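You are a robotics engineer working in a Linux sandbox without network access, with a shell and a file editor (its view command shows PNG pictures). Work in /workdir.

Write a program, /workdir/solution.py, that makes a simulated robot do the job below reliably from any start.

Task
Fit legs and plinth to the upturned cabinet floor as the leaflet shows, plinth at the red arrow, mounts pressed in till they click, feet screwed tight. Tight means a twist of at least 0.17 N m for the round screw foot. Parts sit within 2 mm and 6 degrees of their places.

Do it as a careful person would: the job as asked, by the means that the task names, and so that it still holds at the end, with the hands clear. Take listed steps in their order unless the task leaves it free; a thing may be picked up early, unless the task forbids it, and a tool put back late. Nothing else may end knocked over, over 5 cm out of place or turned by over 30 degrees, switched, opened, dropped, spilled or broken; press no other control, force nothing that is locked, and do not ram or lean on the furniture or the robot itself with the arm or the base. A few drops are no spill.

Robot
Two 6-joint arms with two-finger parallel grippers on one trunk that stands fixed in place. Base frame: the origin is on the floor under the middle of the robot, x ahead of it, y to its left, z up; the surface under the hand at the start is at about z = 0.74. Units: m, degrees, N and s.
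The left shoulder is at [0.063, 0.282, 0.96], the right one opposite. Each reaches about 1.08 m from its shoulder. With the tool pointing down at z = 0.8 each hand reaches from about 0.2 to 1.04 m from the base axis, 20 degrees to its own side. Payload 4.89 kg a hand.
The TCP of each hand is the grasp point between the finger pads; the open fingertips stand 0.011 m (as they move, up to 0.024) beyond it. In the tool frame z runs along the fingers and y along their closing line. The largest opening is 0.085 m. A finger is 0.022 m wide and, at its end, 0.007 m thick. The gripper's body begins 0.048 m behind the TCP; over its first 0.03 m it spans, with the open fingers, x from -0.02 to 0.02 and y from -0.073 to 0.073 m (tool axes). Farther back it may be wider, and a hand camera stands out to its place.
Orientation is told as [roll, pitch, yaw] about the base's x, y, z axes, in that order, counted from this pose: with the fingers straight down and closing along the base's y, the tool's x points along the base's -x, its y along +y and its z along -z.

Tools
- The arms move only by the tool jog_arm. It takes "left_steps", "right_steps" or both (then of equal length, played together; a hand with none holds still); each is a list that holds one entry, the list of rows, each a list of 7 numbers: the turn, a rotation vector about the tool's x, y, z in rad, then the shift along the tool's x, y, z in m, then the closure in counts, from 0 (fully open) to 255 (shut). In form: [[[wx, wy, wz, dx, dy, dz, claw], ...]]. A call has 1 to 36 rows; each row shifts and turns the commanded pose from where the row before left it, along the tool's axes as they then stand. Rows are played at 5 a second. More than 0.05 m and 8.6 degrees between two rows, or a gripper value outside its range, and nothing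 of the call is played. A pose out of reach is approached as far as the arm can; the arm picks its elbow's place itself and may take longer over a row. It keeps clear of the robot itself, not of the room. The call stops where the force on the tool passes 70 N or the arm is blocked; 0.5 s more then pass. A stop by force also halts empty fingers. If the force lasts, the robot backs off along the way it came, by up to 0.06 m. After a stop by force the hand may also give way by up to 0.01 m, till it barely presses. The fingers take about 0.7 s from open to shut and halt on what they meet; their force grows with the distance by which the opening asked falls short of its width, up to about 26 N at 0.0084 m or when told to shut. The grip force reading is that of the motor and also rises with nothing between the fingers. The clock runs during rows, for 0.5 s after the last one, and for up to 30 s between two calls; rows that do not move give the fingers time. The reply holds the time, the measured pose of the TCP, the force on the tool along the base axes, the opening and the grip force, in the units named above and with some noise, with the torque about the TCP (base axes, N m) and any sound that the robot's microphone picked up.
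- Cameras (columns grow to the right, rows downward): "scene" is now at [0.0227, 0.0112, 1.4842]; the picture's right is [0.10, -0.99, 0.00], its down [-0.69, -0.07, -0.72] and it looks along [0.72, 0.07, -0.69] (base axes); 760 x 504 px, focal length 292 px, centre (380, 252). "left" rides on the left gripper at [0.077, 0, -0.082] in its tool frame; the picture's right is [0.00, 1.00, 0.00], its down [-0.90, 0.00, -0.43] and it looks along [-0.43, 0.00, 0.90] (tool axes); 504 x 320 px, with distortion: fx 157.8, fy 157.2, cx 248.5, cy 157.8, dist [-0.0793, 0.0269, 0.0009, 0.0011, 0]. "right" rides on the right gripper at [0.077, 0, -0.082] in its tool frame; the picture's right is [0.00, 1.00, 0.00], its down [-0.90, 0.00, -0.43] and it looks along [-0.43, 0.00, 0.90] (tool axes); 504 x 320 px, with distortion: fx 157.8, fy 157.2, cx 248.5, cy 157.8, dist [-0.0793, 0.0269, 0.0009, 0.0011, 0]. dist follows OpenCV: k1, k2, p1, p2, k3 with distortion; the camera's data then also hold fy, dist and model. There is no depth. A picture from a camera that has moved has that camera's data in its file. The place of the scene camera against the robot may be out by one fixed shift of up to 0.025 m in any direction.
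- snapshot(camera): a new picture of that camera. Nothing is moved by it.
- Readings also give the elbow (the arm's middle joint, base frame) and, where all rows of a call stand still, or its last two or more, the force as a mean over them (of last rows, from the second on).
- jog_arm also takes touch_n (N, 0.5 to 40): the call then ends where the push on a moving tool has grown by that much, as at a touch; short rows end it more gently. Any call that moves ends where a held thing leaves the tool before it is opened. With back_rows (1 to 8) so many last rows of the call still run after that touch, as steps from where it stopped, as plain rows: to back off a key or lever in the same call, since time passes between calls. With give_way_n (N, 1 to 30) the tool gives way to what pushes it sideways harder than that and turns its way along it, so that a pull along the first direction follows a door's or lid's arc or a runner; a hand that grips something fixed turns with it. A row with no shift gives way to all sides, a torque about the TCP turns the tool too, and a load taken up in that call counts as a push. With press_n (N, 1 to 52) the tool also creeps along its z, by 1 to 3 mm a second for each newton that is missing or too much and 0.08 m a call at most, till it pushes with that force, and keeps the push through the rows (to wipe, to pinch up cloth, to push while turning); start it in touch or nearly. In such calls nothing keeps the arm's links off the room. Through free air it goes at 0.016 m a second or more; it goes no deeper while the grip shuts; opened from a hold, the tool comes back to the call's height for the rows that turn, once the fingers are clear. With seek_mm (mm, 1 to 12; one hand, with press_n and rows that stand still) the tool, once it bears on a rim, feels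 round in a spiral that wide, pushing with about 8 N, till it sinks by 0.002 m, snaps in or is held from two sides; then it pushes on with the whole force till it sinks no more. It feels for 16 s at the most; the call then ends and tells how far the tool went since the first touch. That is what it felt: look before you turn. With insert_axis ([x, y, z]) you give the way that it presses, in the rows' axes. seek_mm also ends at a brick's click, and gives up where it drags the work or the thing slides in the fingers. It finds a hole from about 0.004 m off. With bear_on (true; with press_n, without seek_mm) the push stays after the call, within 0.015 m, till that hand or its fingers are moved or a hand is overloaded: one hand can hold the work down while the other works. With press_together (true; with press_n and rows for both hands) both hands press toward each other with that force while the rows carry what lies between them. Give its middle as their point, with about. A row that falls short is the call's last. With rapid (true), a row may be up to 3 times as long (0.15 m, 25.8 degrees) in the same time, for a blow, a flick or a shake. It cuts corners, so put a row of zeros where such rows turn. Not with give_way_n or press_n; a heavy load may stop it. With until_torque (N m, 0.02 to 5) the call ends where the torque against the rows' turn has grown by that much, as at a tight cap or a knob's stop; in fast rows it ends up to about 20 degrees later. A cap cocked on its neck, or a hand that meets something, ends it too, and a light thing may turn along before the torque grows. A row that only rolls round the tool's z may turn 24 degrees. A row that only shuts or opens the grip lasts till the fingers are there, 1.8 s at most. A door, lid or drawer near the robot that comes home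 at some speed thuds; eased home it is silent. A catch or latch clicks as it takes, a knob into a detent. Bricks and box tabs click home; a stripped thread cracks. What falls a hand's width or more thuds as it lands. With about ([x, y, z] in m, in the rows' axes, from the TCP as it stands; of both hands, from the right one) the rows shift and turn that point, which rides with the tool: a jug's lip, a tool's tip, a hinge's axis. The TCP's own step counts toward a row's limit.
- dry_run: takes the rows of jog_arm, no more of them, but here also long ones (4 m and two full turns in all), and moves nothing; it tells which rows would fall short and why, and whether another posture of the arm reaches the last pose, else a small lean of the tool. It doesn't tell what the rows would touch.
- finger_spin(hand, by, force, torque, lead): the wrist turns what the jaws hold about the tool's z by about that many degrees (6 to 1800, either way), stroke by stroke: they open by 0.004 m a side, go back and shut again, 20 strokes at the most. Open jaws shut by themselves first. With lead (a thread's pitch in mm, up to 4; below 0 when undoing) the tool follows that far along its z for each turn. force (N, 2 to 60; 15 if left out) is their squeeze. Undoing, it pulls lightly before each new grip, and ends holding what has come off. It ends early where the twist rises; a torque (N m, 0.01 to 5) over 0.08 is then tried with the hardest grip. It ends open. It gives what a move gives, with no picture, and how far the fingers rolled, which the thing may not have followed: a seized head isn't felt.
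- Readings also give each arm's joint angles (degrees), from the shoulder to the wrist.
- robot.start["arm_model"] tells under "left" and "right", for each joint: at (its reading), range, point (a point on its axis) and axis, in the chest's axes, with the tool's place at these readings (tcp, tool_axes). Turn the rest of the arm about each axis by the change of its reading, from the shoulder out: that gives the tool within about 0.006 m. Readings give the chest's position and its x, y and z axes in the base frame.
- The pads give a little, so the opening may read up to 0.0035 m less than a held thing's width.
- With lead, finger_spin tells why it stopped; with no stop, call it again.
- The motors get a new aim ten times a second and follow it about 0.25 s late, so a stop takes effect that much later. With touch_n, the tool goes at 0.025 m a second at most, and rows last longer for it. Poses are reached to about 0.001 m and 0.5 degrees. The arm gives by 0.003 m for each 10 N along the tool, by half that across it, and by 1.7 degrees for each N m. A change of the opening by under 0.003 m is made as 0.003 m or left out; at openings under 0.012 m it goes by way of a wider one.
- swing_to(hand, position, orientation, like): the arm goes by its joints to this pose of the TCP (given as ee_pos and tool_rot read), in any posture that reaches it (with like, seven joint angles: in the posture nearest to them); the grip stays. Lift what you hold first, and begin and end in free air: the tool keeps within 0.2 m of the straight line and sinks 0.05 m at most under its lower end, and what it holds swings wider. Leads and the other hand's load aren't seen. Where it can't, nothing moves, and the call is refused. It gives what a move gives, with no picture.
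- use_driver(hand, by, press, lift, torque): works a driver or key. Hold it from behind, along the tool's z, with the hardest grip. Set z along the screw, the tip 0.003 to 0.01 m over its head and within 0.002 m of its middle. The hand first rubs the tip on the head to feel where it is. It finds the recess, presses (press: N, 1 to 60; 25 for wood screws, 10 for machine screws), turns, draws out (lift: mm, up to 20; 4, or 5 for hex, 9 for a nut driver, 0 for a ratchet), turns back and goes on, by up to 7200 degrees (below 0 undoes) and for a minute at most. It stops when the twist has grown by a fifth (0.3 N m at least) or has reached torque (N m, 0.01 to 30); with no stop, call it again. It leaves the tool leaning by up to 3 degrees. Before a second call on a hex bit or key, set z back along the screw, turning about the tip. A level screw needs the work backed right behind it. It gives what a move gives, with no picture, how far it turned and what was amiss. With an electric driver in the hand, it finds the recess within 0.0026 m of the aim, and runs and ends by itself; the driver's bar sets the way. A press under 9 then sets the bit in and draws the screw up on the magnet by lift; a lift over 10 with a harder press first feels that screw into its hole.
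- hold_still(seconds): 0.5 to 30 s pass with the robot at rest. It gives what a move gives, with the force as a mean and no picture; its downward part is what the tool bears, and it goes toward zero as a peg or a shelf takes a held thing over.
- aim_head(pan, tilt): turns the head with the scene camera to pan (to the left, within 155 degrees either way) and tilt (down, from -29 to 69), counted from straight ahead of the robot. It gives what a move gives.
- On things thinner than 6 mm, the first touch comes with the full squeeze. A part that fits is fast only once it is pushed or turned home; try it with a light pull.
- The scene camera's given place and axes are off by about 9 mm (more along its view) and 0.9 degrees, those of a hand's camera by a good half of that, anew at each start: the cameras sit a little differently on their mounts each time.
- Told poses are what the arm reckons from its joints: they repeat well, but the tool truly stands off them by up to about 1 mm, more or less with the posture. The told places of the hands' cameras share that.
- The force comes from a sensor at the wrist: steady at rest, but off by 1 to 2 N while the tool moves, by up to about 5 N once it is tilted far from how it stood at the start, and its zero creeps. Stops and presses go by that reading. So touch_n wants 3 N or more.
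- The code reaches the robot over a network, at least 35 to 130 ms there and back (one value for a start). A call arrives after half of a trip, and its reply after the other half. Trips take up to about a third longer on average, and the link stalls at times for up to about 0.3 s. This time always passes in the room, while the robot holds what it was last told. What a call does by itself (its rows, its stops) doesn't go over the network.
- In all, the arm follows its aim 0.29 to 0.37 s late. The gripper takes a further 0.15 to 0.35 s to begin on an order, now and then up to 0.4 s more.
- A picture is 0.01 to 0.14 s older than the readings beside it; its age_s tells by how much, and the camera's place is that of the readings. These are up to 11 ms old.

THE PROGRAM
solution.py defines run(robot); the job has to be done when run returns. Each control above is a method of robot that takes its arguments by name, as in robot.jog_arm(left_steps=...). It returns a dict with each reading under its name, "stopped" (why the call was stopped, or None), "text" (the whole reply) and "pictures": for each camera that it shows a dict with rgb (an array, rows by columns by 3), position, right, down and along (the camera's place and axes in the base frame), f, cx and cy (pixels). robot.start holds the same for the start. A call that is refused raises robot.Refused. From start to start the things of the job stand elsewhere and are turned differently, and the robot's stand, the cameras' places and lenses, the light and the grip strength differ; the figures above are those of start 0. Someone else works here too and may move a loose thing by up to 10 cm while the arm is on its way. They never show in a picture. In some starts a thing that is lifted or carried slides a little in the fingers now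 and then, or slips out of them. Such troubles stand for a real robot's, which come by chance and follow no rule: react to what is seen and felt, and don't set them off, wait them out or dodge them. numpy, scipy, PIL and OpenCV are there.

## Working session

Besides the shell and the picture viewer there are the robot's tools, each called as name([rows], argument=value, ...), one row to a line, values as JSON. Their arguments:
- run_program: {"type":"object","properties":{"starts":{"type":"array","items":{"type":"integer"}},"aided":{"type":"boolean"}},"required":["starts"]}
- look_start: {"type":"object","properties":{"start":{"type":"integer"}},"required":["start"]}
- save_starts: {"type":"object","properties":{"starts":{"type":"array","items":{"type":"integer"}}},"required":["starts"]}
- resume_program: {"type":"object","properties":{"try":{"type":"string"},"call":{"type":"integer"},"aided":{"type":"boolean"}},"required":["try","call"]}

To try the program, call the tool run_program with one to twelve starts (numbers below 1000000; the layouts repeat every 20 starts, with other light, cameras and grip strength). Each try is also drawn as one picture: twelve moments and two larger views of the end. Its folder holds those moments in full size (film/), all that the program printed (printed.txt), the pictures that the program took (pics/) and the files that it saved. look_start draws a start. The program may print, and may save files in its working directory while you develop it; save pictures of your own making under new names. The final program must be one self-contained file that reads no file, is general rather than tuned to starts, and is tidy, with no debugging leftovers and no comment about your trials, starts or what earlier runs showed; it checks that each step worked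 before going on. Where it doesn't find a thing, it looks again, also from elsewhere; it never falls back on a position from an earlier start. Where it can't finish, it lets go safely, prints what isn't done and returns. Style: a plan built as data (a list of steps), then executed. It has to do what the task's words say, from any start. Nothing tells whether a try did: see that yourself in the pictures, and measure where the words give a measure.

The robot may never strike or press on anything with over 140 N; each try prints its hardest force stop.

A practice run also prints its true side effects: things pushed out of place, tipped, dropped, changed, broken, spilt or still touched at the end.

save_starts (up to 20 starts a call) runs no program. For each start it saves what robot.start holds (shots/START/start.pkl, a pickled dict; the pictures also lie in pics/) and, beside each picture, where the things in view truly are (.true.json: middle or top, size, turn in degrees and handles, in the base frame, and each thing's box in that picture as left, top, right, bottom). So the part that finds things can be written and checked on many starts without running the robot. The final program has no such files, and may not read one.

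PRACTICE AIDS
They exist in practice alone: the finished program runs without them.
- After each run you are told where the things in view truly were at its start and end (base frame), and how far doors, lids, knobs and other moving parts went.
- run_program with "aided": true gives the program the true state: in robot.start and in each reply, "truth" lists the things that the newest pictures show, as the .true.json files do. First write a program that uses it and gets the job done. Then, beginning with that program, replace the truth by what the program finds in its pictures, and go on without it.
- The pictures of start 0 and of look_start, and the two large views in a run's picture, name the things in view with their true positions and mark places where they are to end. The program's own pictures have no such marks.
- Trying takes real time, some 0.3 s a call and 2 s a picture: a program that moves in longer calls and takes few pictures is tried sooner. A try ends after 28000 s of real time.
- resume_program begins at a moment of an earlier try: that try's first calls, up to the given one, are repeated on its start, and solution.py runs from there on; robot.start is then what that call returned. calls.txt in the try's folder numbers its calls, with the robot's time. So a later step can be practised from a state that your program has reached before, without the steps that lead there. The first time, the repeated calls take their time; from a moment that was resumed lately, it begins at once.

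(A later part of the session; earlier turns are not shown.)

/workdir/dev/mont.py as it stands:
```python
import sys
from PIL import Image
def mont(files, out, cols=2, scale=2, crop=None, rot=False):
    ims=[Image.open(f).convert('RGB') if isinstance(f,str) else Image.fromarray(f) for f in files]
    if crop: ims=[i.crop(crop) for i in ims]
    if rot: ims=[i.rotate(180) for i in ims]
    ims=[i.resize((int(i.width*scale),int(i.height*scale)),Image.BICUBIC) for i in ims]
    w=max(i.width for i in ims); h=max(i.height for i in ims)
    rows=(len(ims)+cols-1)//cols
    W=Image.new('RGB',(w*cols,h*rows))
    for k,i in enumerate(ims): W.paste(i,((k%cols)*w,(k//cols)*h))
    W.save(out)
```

```bash
cd /workdir && ls -la . dev && cat dev/m0_head.py dev/m1_shapes.py
```

```text
.:
total 68
drwxr-xr-x  8 agent agent  4096 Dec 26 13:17 .
drwxr-xr-x 22 root  root   4096 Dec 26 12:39 ..
-rw-r--r--  1 agent agent 27006 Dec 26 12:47 all.txt
drwxr-xr-x  2 agent agent  4096 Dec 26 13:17 data
drwxr-xr-x  2 agent agent  4096 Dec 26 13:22 dev
drwxr-xr-x  2 agent agent  4096 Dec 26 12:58 pics
drwxr-xr-x 25 agent agent  4096 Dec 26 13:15 runs
drwxr-xr-x 22 agent agent  4096 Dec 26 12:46 shots
-rw-r--r--  1 agent agent  7154 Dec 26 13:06 solution.py
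drwxr-xr-x  3 agent agent  4096 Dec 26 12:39 start0

dev:
total 88
drwxr-xr-x 2 agent agent  4096 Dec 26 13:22 .
drwxr-xr-x 8 agent agent  4096 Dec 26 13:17 ..
-rw-r--r-- 1 agent agent  3633 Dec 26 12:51 base0.py
-rw-r--r-- 1 agent agent  2659 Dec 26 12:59 cal0.py
-rw-r--r-- 1 agent agent   878 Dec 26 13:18 col0.py
-rw-r--r-- 1 agent agent   293 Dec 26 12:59 delta1.pkl
-rw-r--r-- 1 agent agent  9265 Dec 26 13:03 dims.py
-rw-r--r-- 1 agent agent  1432 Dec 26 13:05 floor0.py
-rw-r--r-- 1 agent agent  1215 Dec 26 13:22 lib.py
-rw-r--r-- 1 agent agent   600 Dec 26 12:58 look.py
-rw-r--r-- 1 agent agent  1772 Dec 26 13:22 m0_head.py
-rw-r--r-- 1 agent agent  9914 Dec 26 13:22 m1_shapes.py
-rw-r--r-- 1 agent agent 17763 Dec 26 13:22 m2_vision.py
-rw-r--r-- 1 agent agent   588 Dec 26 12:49 mont.py
"""Fits mounts, legs, catches, feet, plinth and vent to the upturned cabinet floor.

Poses are 4 x 4 matrices in metres; shapes are given in millimetres.
"""
import functools
import itertools

import cv2
import numpy as np
from scipy import ndimage
from scipy.optimize import least_squares
from scipy.spatial.transform import Rotation

cv2.setNumThreads(1)

MM = 0.001
TABLE_Z = 0.74
UP = np.array([0.0, 0.0, 1.0])
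norm = np.linalg.norm
inv = np.linalg.inv


class Trouble(Exception):
    """A step did not work out."""


# ---------------------------------------------------------------- geometry

def shift(x=0.0, y=0.0, z=0.0):
    T = np.eye(4)
    T[:3, 3] = x, y, z
    return T


def twist(rotvec):
    T = np.eye(4)
    T[:3, :3] = cv2.Rodrigues(np.asarray(rotvec, float))[0]
    return T


def turn(axis, degrees):
    return twist(np.eye(3)["xyz".index(axis)] * np.radians(degrees))


def rotvec_of(T):
    return Rotation.from_matrix(T[:3, :3]).as_rotvec()


def apply(T, points):
    return points @ T[:3, :3].T + T[:3, 3]


def placed(T, position):
    """The orientation of T at another position."""
    T = T.copy()
    T[:3, 3] = position
    return T


def unit(v):
    return v / (norm(v, axis=-1, keepdims=True) + 1e-12)


def angle(a, b):
    return np.degrees(np.arccos(np.clip(unit(a) @ unit(b), -1, 1)))


def apart(A, B):
    """Distance in metres and angle in degrees between two poses."""
    cosine = ((A[:3, :3] * B[:3, :3]).sum() - 1) / 2
    return norm(A[:3, 3] - B[:3, 3]), np.degrees(np.arccos(np.clip(cosine, -1, 1)))


def between(A, B, fraction):
    T = A @ twist(rotvec_of(inv(A) @ B) * fraction)
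    return placed(T, A[:3, 3] + (B[:3, 3] - A[:3, 3]) * fraction)


def heading(T):
    return np.degrees(np.arctan2(T[1, 0], T[0, 0]))


# ------------------------------------------------------------------ shapes

DARK, GREY, ORANGE, GREEN, WHITE, WOOD, SHINY = range(7)


class Solid:
    """A convex piece, square or round: rings (z, half x[, half y]) stacked about a point (x, y).

    A hole is only a dark patch with a rim, on the level of its last ring.
    """

    def __init__(self, tone, rings, sides=4, at=(0, 0), hole=False, pose=np.eye(4)):
        self.tone, self.hole, self.round = tone, hole, sides > 4
        z, rx, ry = np.array([(r[0], r[1], r[-1]) for r in rings]).T * MM
        around = (np.arange(sides) + 0.5) * 2 * np.pi / sides
        grow = 2 / (1 + np.cos(np.pi / sides)) if self.round else np.sqrt(2)
        self.frame = pose @ shift(at[0] * MM, at[1] * MM, (z[0] + z[-1]) / 2)
        self.half = np.array([rx.max(), ry.max(), (z[-1] - z[0]) / 2])
        V = apply(self.frame, np.dstack([np.outer(rx, grow * np.cos(around)), np.outer(ry, grow * np.sin(around)),
                                         np.outer(z - (z[0] + z[-1]) / 2, np.ones(sides))]))
        W = np.roll(V, -1, 1)
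        walls = unit(np.cross(unit(W - V)[:-1], unit(V[1:] - V[:-1])))
        lid = np.tile(pose[:3, 2], (1, sides, 1))
        faces = np.concatenate([-lid, walls, lid])
        self.corners = V.reshape(-1, 3)
        self.normals = np.vstack([walls.reshape(-1, 3), -lid[0, 0], lid[0, 0]])
        self.offsets = (self.corners @ self.normals.T).max(0)
        if hole:
            self.edges = np.stack([V[-1], W[-1], lid[0], lid[0]], 1)
        else:
            self.edges = np.vstack([np.stack([V, W, faces[:-1], faces[1:]], 2).reshape(-1, 4, 3),
                                    np.stack([V[:-1], V[1:], np.roll(walls, 1, 1), walls], 2).reshape(-1, 4, 3)])

    def holds(self, points):
        return (points @ self.normals.T < self.offsets).all(1)

    def distance(self, points):
        """Signed distance of points from the box or cylinder round this piece."""
        q = np.abs((points - self.frame[:3, 3]) @ self.frame[:3, :3])
        if self.round:
            q[..., 0], q[..., 1] = np.hypot(q[..., 0], q[..., 1]), -1
        q -= self.half
        return norm(np.maximum(q, 0), axis=-1) + np.minimum(q.max(-1), 0)

    def crossings(self, points, rays):
        """Where the lines through the points enter and leave this piece, in lengths of their rays."""
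        slope = rays @ self.normals.T + 1e-15
        t = (self.offsets - points @ self.normals.T) / slope
        return np.where(slope < 0, t, -np.inf).max(1), np.where(slope > 0, t, np.inf).min(1)

    def skin(self, pitch, rng):
        """Points spread over the surface, with their normals."""
        x, y, z = self.half
        count = int(8 * (x * y + y * z + z * x) / pitch ** 2) + 12
        rays = (unit(rng.normal(size=(count, 3))) * self.half) @ self.frame[:3, :3].T
        reach = (self.offsets - self.normals @ self.frame[:3, 3]) / np.maximum(rays @ self.normals.T, 1e-12)
        return self.frame[:3, 3] + rays * reach.min(1)[:, None], self.normals[reach.argmin(1)]


def box(tone, xs, ys, zs, **more):
    half = (abs(xs[1] - xs[0]) / 2, abs(ys[1] - ys[0]) / 2)
    return Solid(tone, [(zs[0], *half), (zs[1], *half)], at=(np.mean(xs), np.mean(ys)), **more)


def square_ring(tone, at, outer, inner, zs):
    (x, y), (ox, oy), (ix, iy) = at, outer, inner
    return ([box(tone, (x - ox, x + ox), (y + s * iy, y + s * oy), zs) for s in (1, -1)]
            + [box(tone, (x + s * ix, x + s * ox), (y - iy, y + iy), zs) for s in (1, -1)])


class Shape:
    """A rigid thing: its pieces, sample points on its edges and its surface, and the ways it can rest.

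    rests are turns (about x, about y) out of the upright pose; symmetry counts the turns about z that look alike.
    """

    def __init__(self, name, solids, symmetry=1, rests=((0, 0),), pitch=2 * MM):
        self.name, self.symmetry, self.tone = name, symmetry, solids[0].tone
        self.solids = [s for s in solids if not s.hole]
        self.rests = [turn("x", a) @ turn("y", b) for a, b in rests]
        self.corners = np.vstack([s.corners for s in self.solids])
        self.middle = (self.corners.max(0) + self.corners.min(0)) / 2
        self.radius = norm(self.corners - self.middle, axis=1).max()
        self.aspects = {}
        edges, skins, rng = [], [], np.random.default_rng(0)
        for solid in solids:
            others = [s for s in self.solids if s is not solid]
            counts = np.maximum(1, np.round(norm(solid.edges[:, 1] - solid.edges[:, 0], axis=1) / pitch)).astype(int)
            start, end, n1, n2 = np.repeat(solid.edges, counts, 0).transpose(1, 0, 2)
            points = start + (end - start) * np.concatenate([(np.arange(c) + 0.5) / c for c in counts])[:, None]
            keep = np.ones(len(points), bool)
            for other, side in itertools.product(others, (0.3 * MM, -0.3 * MM)):
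                if other.tone == solid.tone and not solid.hole:
                    keep &= ~other.holds(points + side * unit(n1 - n2))
            sharp = ((n1 * n2).sum(1) < 0.5) | solid.hole
            edges.append([a[keep] for a in (points, unit(end - start), n1, n2, sharp, keep * solid.tone)])
            points, normals = solid.skin(2 * pitch, rng)
            keep = normals @ solid.frame[:3, 2] > 0.9 if solid.hole else np.ones(len(points), bool)
            for other in solids:
                if other is not solid and not solid.hole:
                    keep &= ~other.holds(points + normals * (-0.2 * MM if other.hole else 0.2 * MM))
            skins.append([a[keep] for a in (points, normals, keep * solid.tone)])
        self.points, self.tangents, self.n1, self.n2, self.sharp, self.edge_tones = map(np.concatenate, zip(*edges))
        self.skin, self.skin_normals, self.skin_tones = map(np.concatenate, zip(*skins))

    def distance(self, points):
        return np.min([s.distance(points) for s in self.solids], 0)

    def blocking(self, points, eye):
        """For each point: whether this shape lies before it, and whether behind it, as seen from eye."""
        before, behind = np.zeros((2, len(points)), bool)
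        for solid in self.solids:
            enter, leave = solid.crossings(points, eye - points)
            before |= (enter < leave) & (leave > 0.002) & (enter < 1)
            behind |= (enter < leave) & (leave <= 0.002)
        return before, behind

    def aspect(self, eye):
        """What shows from eye: edge samples, which of them lie on the outline, and surface samples."""
        rays = eye - self.points
        front1, front2 = (rays * self.n1).sum(1) > 0, (rays * self.n2).sum(1) > 0
        edges = np.flatnonzero((front1 ^ front2) | (front1 & self.sharp))
        skin = np.flatnonzero((unit(eye - self.skin) * self.skin_normals).sum(1) > 0.2)
        lifted = np.vstack([self.points[edges] + 0.1 * MM * (self.n1 + self.n2)[edges],
                            self.skin[skin] + 0.2 * MM * self.skin_normals[skin]])
        before, behind = self.blocking(lifted, eye)
        outline = (front1 ^ front2)[edges] & ~behind[:len(edges)]
        return edges[~before[:len(edges)]], outline[~before[:len(edges)]], skin[~before[len(edges):]]

    def rough_aspect(self, eye):
        """A few samples of the aspect from about that direction, always equally many."""
        key = tuple(np.round(unit(eye - self.middle) * 4.5).astype(int))
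        if key not in self.aspects:
            edges, outline, skin = self.aspect(self.middle + unit(np.array(key) + 0.01) * 0.3)
            self.aspects[key] = [a[np.linspace(0, len(a) - 1, n).astype(int)]
                                 for a, n in ((edges, 48), (edges[outline], 16), (skin, 20))]
        return self.aspects[key]

    def alike(self, pose):
        """The poses that look the same as this one."""
        return [pose @ turn("z", 360 * k / self.symmetry) for k in range(self.symmetry)]


# The floor's origin is the middle of its upper face; its arrow points along -y.
SITES = [(x, y) for y in (-78, 92) for x in (-98, 98)]
HOLES = np.array([(x + dx, y, 0) for x, y in SITES for dx in (-18, 18)]) * MM
FLOOR = Shape("floor", [box(WHITE, (-140, 140), (-140, 140), (-20, 0))], pitch=8 * MM)

MOUNT = Shape("mount", [
    box(GREY, (-27.8, 27.8), (-22.9, 22.9), (0.4, 3.4)),
    Solid(GREY, [(3, 21.4), (24.8, 21.4)], 32),
    Solid(DARK, [(24, 12.3), (24.8, 12.3)], hole=True),
    *[Solid(GREY, [(-11.8, 3.7), (-10.3, 4.8), (1, 4.8)], 10, (x, 0)) for x in (-18, 18)],
], 2, [(0, 0), (28, 0), (53, 0), (96, 0), (0, 15), (0, 29), (15, 15), (-15, 15), (0, 100), (180, 0), (140, 0)])

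LEG = Shape("leg", [
    Solid(DARK, [(-19.8, 9.9), (-16.8, 12), (1, 12)]),
    box(DARK, (-16.7, 16.7), (-16.7, 16.7), (0, 22)),
    Solid(DARK, [(21, 13.9), (58, 13.9), (61, 12.1)]),
    Solid(DARK, [(60, 9.1), (61, 9.1)], 24, hole=True),
], 4, [(0, 0), (90, 0), (78, 0), (102, 0), (180, 0)])

CATCH = Shape("catch", [
    *square_ring(ORANGE, (0, 0), (19.3, 19.3), (14.2, 14.2), (0, 15.8)),
    box(ORANGE, (-5.2, 5.2), (-36, -19), (0.1, 13.6)),
    box(ORANGE, (-10.9, 10.9), (-39.4, -35.4), (0, 13)),
], 1, [(0, 0), (14, 0), (-14, 0), (0, 18), (0, -18), (180, 0), (0, 90), (0, -90), (-90, 0)])

FOOT = Shape("foot", [
    Solid(DARK, [(0.3, 25.4), (11.4, 25.4)], 32),
    Solid(DARK, [(-24, 7), (-22, 8.6), (1, 8.6)], 16),
], 36, [(0, 0), (28, 0), (53, 0), (75, 0), (100, 0), (180, 0)])

PLINTH = Shape("plinth", [
    box(GREEN, (-139.6, 139.6), (-8, 8), (0, 54)),
    *[box(GREEN, (s * 58.4, s * 139.6), (-8, 8), (54, 97.8)) for s in (1, -1)],
    *[box(DARK, (x + a, x + b), (8, 16.8), (z, 71.6))
      for x in (-98, 98) for a, b, z in ((-16.9, -5.7, 42), (5.7, 16.9, 42), (-5.7, 5.7, 66))],
], 1, [(0, 0), (90, 0), (-97, 0)], 3 * MM)

VENT = Shape("vent", [
    box(DARK, (-58, 58), (-8.5, 8.5), (0, 40)),
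    *[box(SHINY, (-64.6, 64.6), (s * 8.5, s * 10.8), (-9.9, 40)) for s in (1, -1)],
], 2, [(0, 0), (90, 0), (180, 0)], 3 * MM)
```

```bash
cd /workdir && cat dev/m2_vision.py dev/lib.py
```

```text
# ------------------------------------------------------------------ vision

def ramp(x, low, high):
    return np.clip((x - low) / (high - low), 0, 1)


def fingertip(gap):
    """How far the fingertips stand beyond the TCP at this opening."""
    return np.sqrt(0.0575 ** 2 - (gap / 2 - 0.0055) ** 2) - 0.033


class View:
    """One picture, its corrected camera, and the colour and edge maps drawn from it."""

    def __init__(self, picture, offset=np.zeros(6), white=np.ones(3), tool=None, gap=None):
        self.picture, self.white, self.tool, self.gap = picture, white, tool, gap
        self.told = np.eye(4)
        self.told[:3] = np.column_stack([picture[k] for k in ("right", "down", "along", "position")])
        self.focal = np.array([picture["f"], picture.get("fy", picture["f"])])
        self.centre = np.array([picture["cx"], picture["cy"]])
        self.dist = np.array(picture.get("dist", np.zeros(5)), float)
        self.size = np.array(picture["rgb"].shape[1::-1])
        self.correct(offset)

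    def correct(self, offset):
        self.pose = self.told @ shift(*offset[:3]) @ twist(offset[3:])
        self.eye = self.pose[:3, 3]

    def project(self, points):
        c = (points - self.eye) @ self.pose[:3, :3]
        depth = np.maximum(c[..., 2], 0.005)
        x, y = np.clip(c[..., 0] / depth, -4, 4), np.clip(c[..., 1] / depth, -4, 4)
        k1, k2, p1, p2, k3 = self.dist
        r = x * x + y * y
        bulge = np.maximum(1 + r * (k1 + r * (k2 + r * k3)), 0.6)
        bent = np.stack([x * bulge + 2 * p1 * x * y + p2 * (r + 2 * x * x),
                         y * bulge + 2 * p2 * x * y + p1 * (r + 2 * y * y)], -1)
        return bent * self.focal + self.centre

    def slopes(self, points):
        """Pixels of the points, and the pixels that each moves by per metre along the base axes."""
        pixels = self.project(points[..., None, :] + np.vstack([np.zeros(3), np.eye(3) * 1e-5]))
        return pixels[..., 0, :], (pixels[..., 1:, :] - pixels[..., :1, :]) / 1e-5

    def on_level(self, pixels, z):
        rays = cv2.undistortPoints(((pixels - self.centre) / self.focal)[:, None], np.eye(3), self.dist)[:, 0]
        rays = np.column_stack([rays, np.ones(len(rays))]) @ self.pose[:3, :3].T
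        return self.eye + rays * (z - self.eye[2]) / rays[:, 2:]

    def index(self, pixels):
        """Flat indices into the maps; pixels outside the picture fall on its blanked border."""
        u = np.clip(pixels + 0.5, 0, self.size - 1).astype(np.int32)
        return u[..., 1] * self.size[0] + u[..., 0]

    def free(self):
        """1 where the picture shows the room, 0 on its border and on the hand's own fingers."""
        mask = np.zeros(self.size[::-1], np.uint8)
        mask[2:-2, 2:-2] = 1
        if self.tool is not None:
            half, tip = self.gap / 2, fingertip(self.gap)
            blocks = [((-0.0115, 0.0115), (half, half + 0.008), (tip - 0.04, tip)),
                      ((-0.0125, 0.0125), (half, half + 0.013), (tip - 0.04, tip - 0.018)),
                      ((-0.02, 0.02), (half + 0.003, half + 0.034), (-0.06, tip - 0.036)),
                      ((-0.038, 0.038), (0, 0.075), (-0.075, -0.047))]
            for block, side in itertools.product(blocks, (1, -1)):
                corners = np.array(list(itertools.product(*block))) * (1, side, 1)
                pixels = np.clip(self.project(apply(self.tool, corners)), -3000, 3000).round().astype(np.int32)
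                cv2.fillConvexPoly(mask, cv2.convexHull(pixels), 0)
            mask = cv2.erode(mask, np.ones((3, 3), np.uint8))
        return mask.ravel()

    def colours(self):
        """Brightness and two colour differences, after white balance."""
        r, g, b = cv2.split(self.picture["rgb"] / self.white.astype(np.float32))
        return np.dstack([(r + g + b) / 3, 1.2 * (r - g), 1.2 * (b - g)])

    def tones(self):
        """For each tone, how well each pixel fits it (0 to 255)."""
        rgb = cv2.GaussianBlur(self.picture["rgb"] / self.white.astype(np.float32), (0, 0), 0.7).reshape(-1, 3)
        red, blue = np.log((rgb[:, ::2] + 18) / (rgb[:, 1:2] + 18)).T
        greenness, warmth, light = -(red + blue) / 2, red - blue, rgb.mean(1)
        bench = (greenness > 0.07) & (red < -0.06) & (self.free > 0)
        level, tint = (np.median(light[bench]), np.median(greenness[bench])) if bench.sum() > 1500 else (120, 0.15)
        light = light / np.clip(level, 80, 200)
        green = ramp(greenness, 0.35 * tint, 0.7 * tint) * ramp(-red, 0, 0.05)
        warm = ramp(warmth, 0.12, 0.3)
        plain = (1 - green) * (1 - warm)
        orange = ramp(red + 0.25 * np.minimum(light, 1), 0.5, 0.65)
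        dark = (1 - ramp(light, 0.42, 0.7)) * np.maximum(plain, 1 - ramp(light, 0.12, 0.25))
        maps = [dark, plain * ramp(light, 0.15, 0.45) * (1 - ramp(light, 1.45, 1.7)), orange, green,
                plain * ramp(light, 0.9, 1.15), warm * (1 - orange), 0.7 + 0 * light]
        return (np.array(maps) * 255).astype(np.uint8) * self.free

    def grain(self):
        """Edge strength (up to 1) with twice the edge normal's angle, as a complex number for each pixel."""
        smooth = cv2.GaussianBlur(self.colours, (0, 0), 0.8)
        dx, dy = cv2.Sobel(smooth, -1, 1, 0) / 8, cv2.Sobel(smooth, -1, 0, 1) / 8
        tensor = np.dstack([(dx * dx - dy * dy).sum(2), 2 * (dx * dy).sum(2)])
        tensor /= norm(tensor, axis=2, keepdims=True) + 16
        return cv2.GaussianBlur(tensor, (0, 0), 0.8).view(np.complex64).ravel() * self.free

    def shows(self, shape, pose):
        """The share of a shape's outer points that falls in the free part of this picture."""
        return self.free[self.index(self.project(apply(pose, shape.skin[::8])))].mean()


class Part:
    """A thing on the bench: its shape, its pose, and how well that matched the pictures."""

    def __init__(self, shape, pose, score=0.0):
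        self.shape, self.pose, self.score = shape, pose, score
        self.site = None

    @property
    def middle(self):
        return apply(self.pose, self.shape.middle)

    def distance(self, points):
        return self.shape.distance((points - self.pose[:3, 3]) @ self.pose[:3, :3])


def visible(shape, pose, view, others):
    """The shape's aspect in a view, less what the fingers and the other parts hide."""
    edges, outline, skin = shape.aspect(apply(inv(pose), view.eye))
    points = apply(pose, np.vstack([shape.points[edges], shape.skin[skin]]))
    keep = view.free[view.index(view.project(points))] > 0
    middle = apply(pose, shape.middle)
    sight = unit(view.eye - middle)
    for other in others:
        offset = other.middle - middle
        if norm(offset - sight * max(offset @ sight, 0)) < shape.radius + other.shape.radius:
            back = inv(other.pose)
            keep &= ~other.shape.blocking(apply(back, points), apply(back, view.eye))[0]
    return edges[keep[:len(edges)]], outline[keep[:len(edges)]], skin[keep[len(edges):]]


def edge_normals(shape, edges, rotation, slopes):
    """Picture normals of the edge samples, pointing outward on the outline."""
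    along = ((shape.tangents[edges] @ rotation)[..., None] * slopes).sum(-2)
    normals = unit(along[..., ::-1] * (-1, 1))
    outward = (((shape.n1 + shape.n2)[edges] @ rotation)[..., None] * slopes).sum(-2)
    return normals * np.where((normals * outward).sum(-1, keepdims=True) < 0, -1, 1)


def find_edges(view, pixels, normals, tones, reach):
    """The best edge within reach pixels along each normal: its offset and how much to trust it.

    Where a tone is given (not SHINY), the edge should have that tone on its inner side.
    """
    steps = np.arange(-reach - 1.5, reach + 1.6, 0.5)
    lines = pixels[:, None] + normals[:, None] * steps[:, None]
    profile = sum(cv2.remap(view.colours, (lines + k * normals[:, None, ::-1] * (-1, 1)).astype(np.float32), None,
                            cv2.INTER_CUBIC if reach <= 2 else cv2.INTER_LINEAR) for k in (-1, 0, 1)) / 3
    rise = norm(profile[:, 4:] - profile[:, :-4], axis=2)
    before, peak, after = rise[:, :-2], rise[:, 1:-1], rise[:, 2:]
    index = view.index(lines)
    member = view.tones[tones[:, None], index] / 255
    fitting = np.where((tones == SHINY)[:, None], 1, 0.3 + 0.7 * member[:, :-6] * (1 - 0.6 * member[:, 6:]))
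    worth = ((peak >= before) & (peak > after)) * peak / (peak + 12) * fitting * view.free[index[:, 6:]]
    best = np.arange(len(pixels)), (worth * np.exp(-(steps[3:-3] / reach) ** 2)).argmax(1)
    fine = 0.25 * (before - after)[best] / np.minimum((before - 2 * peak + after)[best], -1e-6)
    return steps[3:-3][best[1]] + np.clip(fine, -0.5, 0.5), worth[best] * peak[best] / (peak[best] + 15)


def refine(shape, pose, views, others=(), reaches=(4, 3, 3, 2, 2, 1.5, 1), slack=(9, 9, 9, 20, 20, 20), axes=None):
    """Pulls a pose onto the edges in the views; slack (mm, degrees) is how far it may be off along the axes."""
    axes = np.eye(3) if axes is None else axes[:3, :3]
    spread = np.r_[np.array(slack[:3]) * MM, np.radians(slack[3:])]
    first = Part(shape, pose)
    for count, reach in enumerate(reaches):
        if count % 2 == 0:
            aspects = [visible(shape, pose, view, others) for view in views]
        middle, rows = apply(pose, shape.middle), []
        for view, (edges, outline, _) in zip(views, aspects):
            if len(edges) > 8:
                points = apply(pose, shape.points[edges])
                pixels, slopes = view.slopes(points)
                normals = edge_normals(shape, edges, pose[:3, :3].T, slopes)
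                push = (slopes * normals[:, None]).sum(2)
                found = find_edges(view, pixels, normals, np.where(outline, shape.edge_tones[edges], SHINY), reach)
                rows.append(np.column_stack([push @ axes, np.cross(points - middle, push) @ axes, *found]))
        if not rows:
            break
        rows = np.vstack(rows)
        J, offsets, trust = rows[:, :6] * spread, rows[:, 6], rows[:, 7]
        drift = np.r_[(middle - first.middle) @ axes, rotvec_of(pose @ inv(first.pose)) @ axes] / spread
        step = np.zeros(6)
        for _ in range(4):
            weights = trust / (1 + ((offsets - J @ step) / (0.35 * reach)) ** 2) / max(reach - 1, 1)
            step = np.linalg.solve((J.T * weights) @ J + np.eye(6), J.T @ (weights * offsets) - drift)
        step *= spread
        pose = shift(*(middle + axes @ step[:3])) @ twist(axes @ step[3:]) @ shift(*-middle) @ pose
    return pose


def match(shape, pose, views, others=()):
    """How well a pose fits the views, from 0 to 1: edges in place, the right tone inside, another tone outside."""
    sums, counts = np.zeros(3), np.full(3, 5.0)
    for view in views:
        edges, outline, skin = visible(shape, pose, view, others)
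        if len(edges) > 8:
            pixels, slopes = view.slopes(apply(pose, shape.points[edges]))
            normals = edge_normals(shape, edges, pose[:3, :3].T, slopes)
            offsets, trust = find_edges(view, pixels, normals, np.full(len(edges), SHINY), 2)
            aligned = (view.grain[view.index(pixels)] * (normals @ (1, -1j)) ** 2).real
            hits = np.exp(-(offsets / 0.9) ** 2) * ramp(trust, 0.03, 0.3) * ramp(aligned, -0.1, 0.15)
            inside = view.tones[shape.skin_tones[skin], view.index(view.project(apply(pose, shape.skin[skin])))] / 255
            outside = view.tones[shape.edge_tones[edges], view.index(pixels + 2.5 * normals)][outline] / 255
            sums += hits.sum(), inside.sum(), (1 - outside).sum()
            counts += len(hits), len(inside), len(outside)
    edge, inside, outside = sums / counts
    return edge * (0.2 + 0.8 * inside) * (1 if shape.tone == GREEN else 0.6 + 0.4 * outside)


def guesses(shape, spot, views, turns=None, spread=12 * MM, levels=(0, 9 * MM, 20 * MM), count=4):
    """The best few of many rough poses near a spot: each way of resting, at every heading, on each level."""
    if turns is None:
        turns = [turn("z", yaw) @ rest for rest in shape.rests
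                 for yaw in np.arange(0, 360 / shape.symmetry if abs(rest[2, 2]) > 0.99 else 360, 15)]
    R = np.array(turns)[:, :3, :3].transpose(0, 2, 1)
    origins = np.column_stack([spot[:2] - (shape.middle @ R)[:, :2], TABLE_Z - (shape.corners @ R)[..., 2].min(1)])
    steps = np.linspace(-spread, spread, 7)
    moves = np.array(list(itertools.product(steps, steps, levels)))
    scores = np.zeros((len(R), len(moves)))
    for view in views:
        eyes = (R @ (view.eye - origins)[..., None])[..., 0]
        edges, outline, skin = map(np.array, zip(*map(shape.rough_aspect, eyes)))
        slopes = view.slopes(np.r_[spot[:2], TABLE_Z + 0.025])[1]
        offsets = np.round(moves @ slopes).astype(np.int32) @ np.array([1, view.size[0]], np.int32)

        def lookup(maps, points, nudge=0.0, layer=0):
            index = view.index(view.project(points @ R + origins[:, None]) + nudge) + layer * len(view.free)
            return maps.take(index.astype(np.int32)[..., None] + offsets, mode="clip")

        phases = (edge_normals(shape, edges, R, slopes) @ (1, -1j)).astype(np.complex64) ** 2
        scores += (phases[:, None] @ lookup(view.grain, shape.points[edges]))[:, 0].real / edges.shape[1]
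        scores += lookup(view.tones, shape.skin[skin], 0, shape.skin_tones[skin]).mean(1, np.float32) * 0.5 / 255
        nudge = 3 * edge_normals(shape, outline, R, slopes)
        scores -= lookup(view.tones, shape.points[outline], nudge, shape.tone).mean(1, np.float32) * 0.2 / 255
    poses = []
    for k in np.argsort(-scores.max(1))[:30]:
        pose = placed(turns[k], origins[k] + moves[scores[k].argmax()])
        if len(poses) < count and all(apart(pose, twin)[1] > 20 for p in poses for twin in shape.alike(p)):
            poses.append(pose)
    return poses


def best_views(views, point, count):
    """The nearest views that show the surroundings of a point."""
    around = point + np.vstack([np.eye(3), -np.eye(3)]) * 0.02
    showing = [v for v in views if v.free[v.index(v.project(around))].sum() >= 5]
    return sorted(showing, key=lambda v: norm(v.eye - point))[:count]


def best_fit(shape, poses, views, others=()):
    """The part that comes of refining the most promising of several rough poses."""
    poses = [refine(shape, pose, views, others, (4, 3, 2, 2)) for pose in poses]
    pose = max(poses, key=lambda p: match(shape, p, views, others))
    pose = refine(shape, pose, views, others, (2, 2, 1.5, 1))
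    return Part(shape, pose, match(shape, pose, views, others))


def plan_grid(centre, half_x, half_y, z, pitch):
    x, y = np.meshgrid(np.arange(-half_x, half_x, pitch), np.arange(-half_y, half_y, pitch), indexing="ij")
    return np.dstack([x + centre[0], y + centre[1], np.full_like(x, z)])


def peaks(scores, width, least):
    """Indices of the local maxima above least, best first."""
    found = np.argwhere((scores == ndimage.maximum_filter(scores, width)) & (scores > least))
    return sorted(map(tuple, found), key=lambda k: -scores[k])


def blobs(views, tone, centre, reach):
    """Spots within reach (x, y) of centre where the views agree on a small lump of this tone."""
    grids = np.array([plan_grid(centre, *reach, TABLE_Z + h * MM, 5 * MM) for h in (17, 30, 43, 65)])
    votes, voters = np.zeros((2, *grids.shape[:3]), np.float32)
    for view in views:
        index = view.index(view.project(grids))
        weight = view.free[index] * ramp(norm(grids - view.eye, axis=-1), 0.6, 0.35)
        votes += weight * view.tones[tone][index] / 255
        voters += weight
    share = (votes / (voters + 0.3)) ** 2
    lumps = (ndimage.gaussian_filter(share, (0, 2, 2)) - ndimage.gaussian_filter(share, (0, 7, 7))).max(0)
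    return [grids[1][k] for k in peaks(lumps, 7, 0.05)]


def outline_guesses(shape, views, centre, reach, count=3):
    """Rough poses of a long shape: where the rim of its top matches the edges that the views agree on."""
    found = []
    for rest, level in itertools.product(shape.rests, (0, 9 * MM, 20 * MM)):
        points, tangents = apply(rest, shape.points), shape.tangents @ rest[:3, :3].T
        low, high = points[:, 2].min(), points[:, 2].max()
        rim = (points[:, 2] > high - 3 * MM) & (np.abs(tangents[:, 2]) < 0.3)
        grid = plan_grid(centre, *reach, TABLE_Z + level + high - low, 4 * MM)
        votes, voters = np.zeros(grid.shape[:2], np.complex64), 0.5
        for view in views:
            pixels = view.project(grid)
            index = view.index(pixels)
            across, along = (np.gradient(pixels, axis=k) @ (1, 1j) for k in (0, 1))
            grain = view.grain[index]
            normal = np.exp(-0.5j * np.angle(grain))
            weight = view.free[index] * ramp(norm(grid - view.eye, axis=-1), 0.6, 0.35)
            votes += weight * np.abs(grain) * np.exp(2j * np.angle((normal * across).real + 1j * (normal * along).real))
            voters += weight
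        spectrum = np.fft.fft2((votes / voters).astype(np.complex64))
        for yaw in range(0, 180, 4):
            spin = np.exp(1j * np.radians(yaw))
            cells = points[rim, :2] @ (1, 1j) * spin / (4 * MM)
            stencil = np.zeros(grid.shape[:2], np.complex64)
            np.add.at(stencil, (cells.real.round().astype(int), cells.imag.round().astype(int)),
                      -(tangents[rim, :2] @ (1, 1j) * spin) ** 2 / rim.sum())
            scores = np.fft.ifft2(spectrum * np.fft.fft2(stencil).conj()).real
            k = np.unravel_index(scores.argmax(), scores.shape)
            found.append((scores[k], placed(turn("z", yaw) @ rest, grid[k] - UP * high)))
    return found
import glob, pickle, sys, time
sys.path.insert(0,'/workdir/dev')
from mont import mont
for _f in sorted(glob.glob('/workdir/dev/m[0-9]_*.py')):
    exec(compile(open(_f).read(), _f, 'exec'), globals())
def overlay(view, parts, others=None, sc=3, box=None, gamma=.8, col=(255,0,255)):
    im=view.picture['rgb']
    if box is None: box=(0,0,im.shape[1],im.shape[0])
    x0,y0,w,h=box
    im=cv2.warpAffine(im,np.array([[sc,0,-x0*sc],[0,sc,-y0*sc]],float),(int(w*sc),int(h*sc)),flags=cv2.INTER_CUBIC)
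    im=(255*(im/255.)**gamma).astype(np.uint8)
    for p in parts:
        e,o,_=visible(p.shape,p.pose,view,[q for q in (parts if others is None else others) if q is not p])
        for q in (view.project(apply(p.pose,p.shape.points[e]))-(x0,y0))*sc:
            cv2.circle(im,(int(round(q[0])),int(round(q[1]))),1 if sc>2.5 else 0,col,-1)
    return im[::-1,::-1].copy() if view.tool is not None else im
def closeup(view, part, w=90, sc=4, others=(), h=None, **k):
    h=h or w
    c=np.round(view.project(part.middle))
    return overlay(view,[part],others,sc,(c[0]-w/2,c[1]-h/2,w,h),**k)
def pp(T): return '%s %s'%(np.round(T[:3,3]*1e3,1),np.round(Rotation.from_matrix(T[:3,:3]).as_euler('xyz',degrees=True),1))
```

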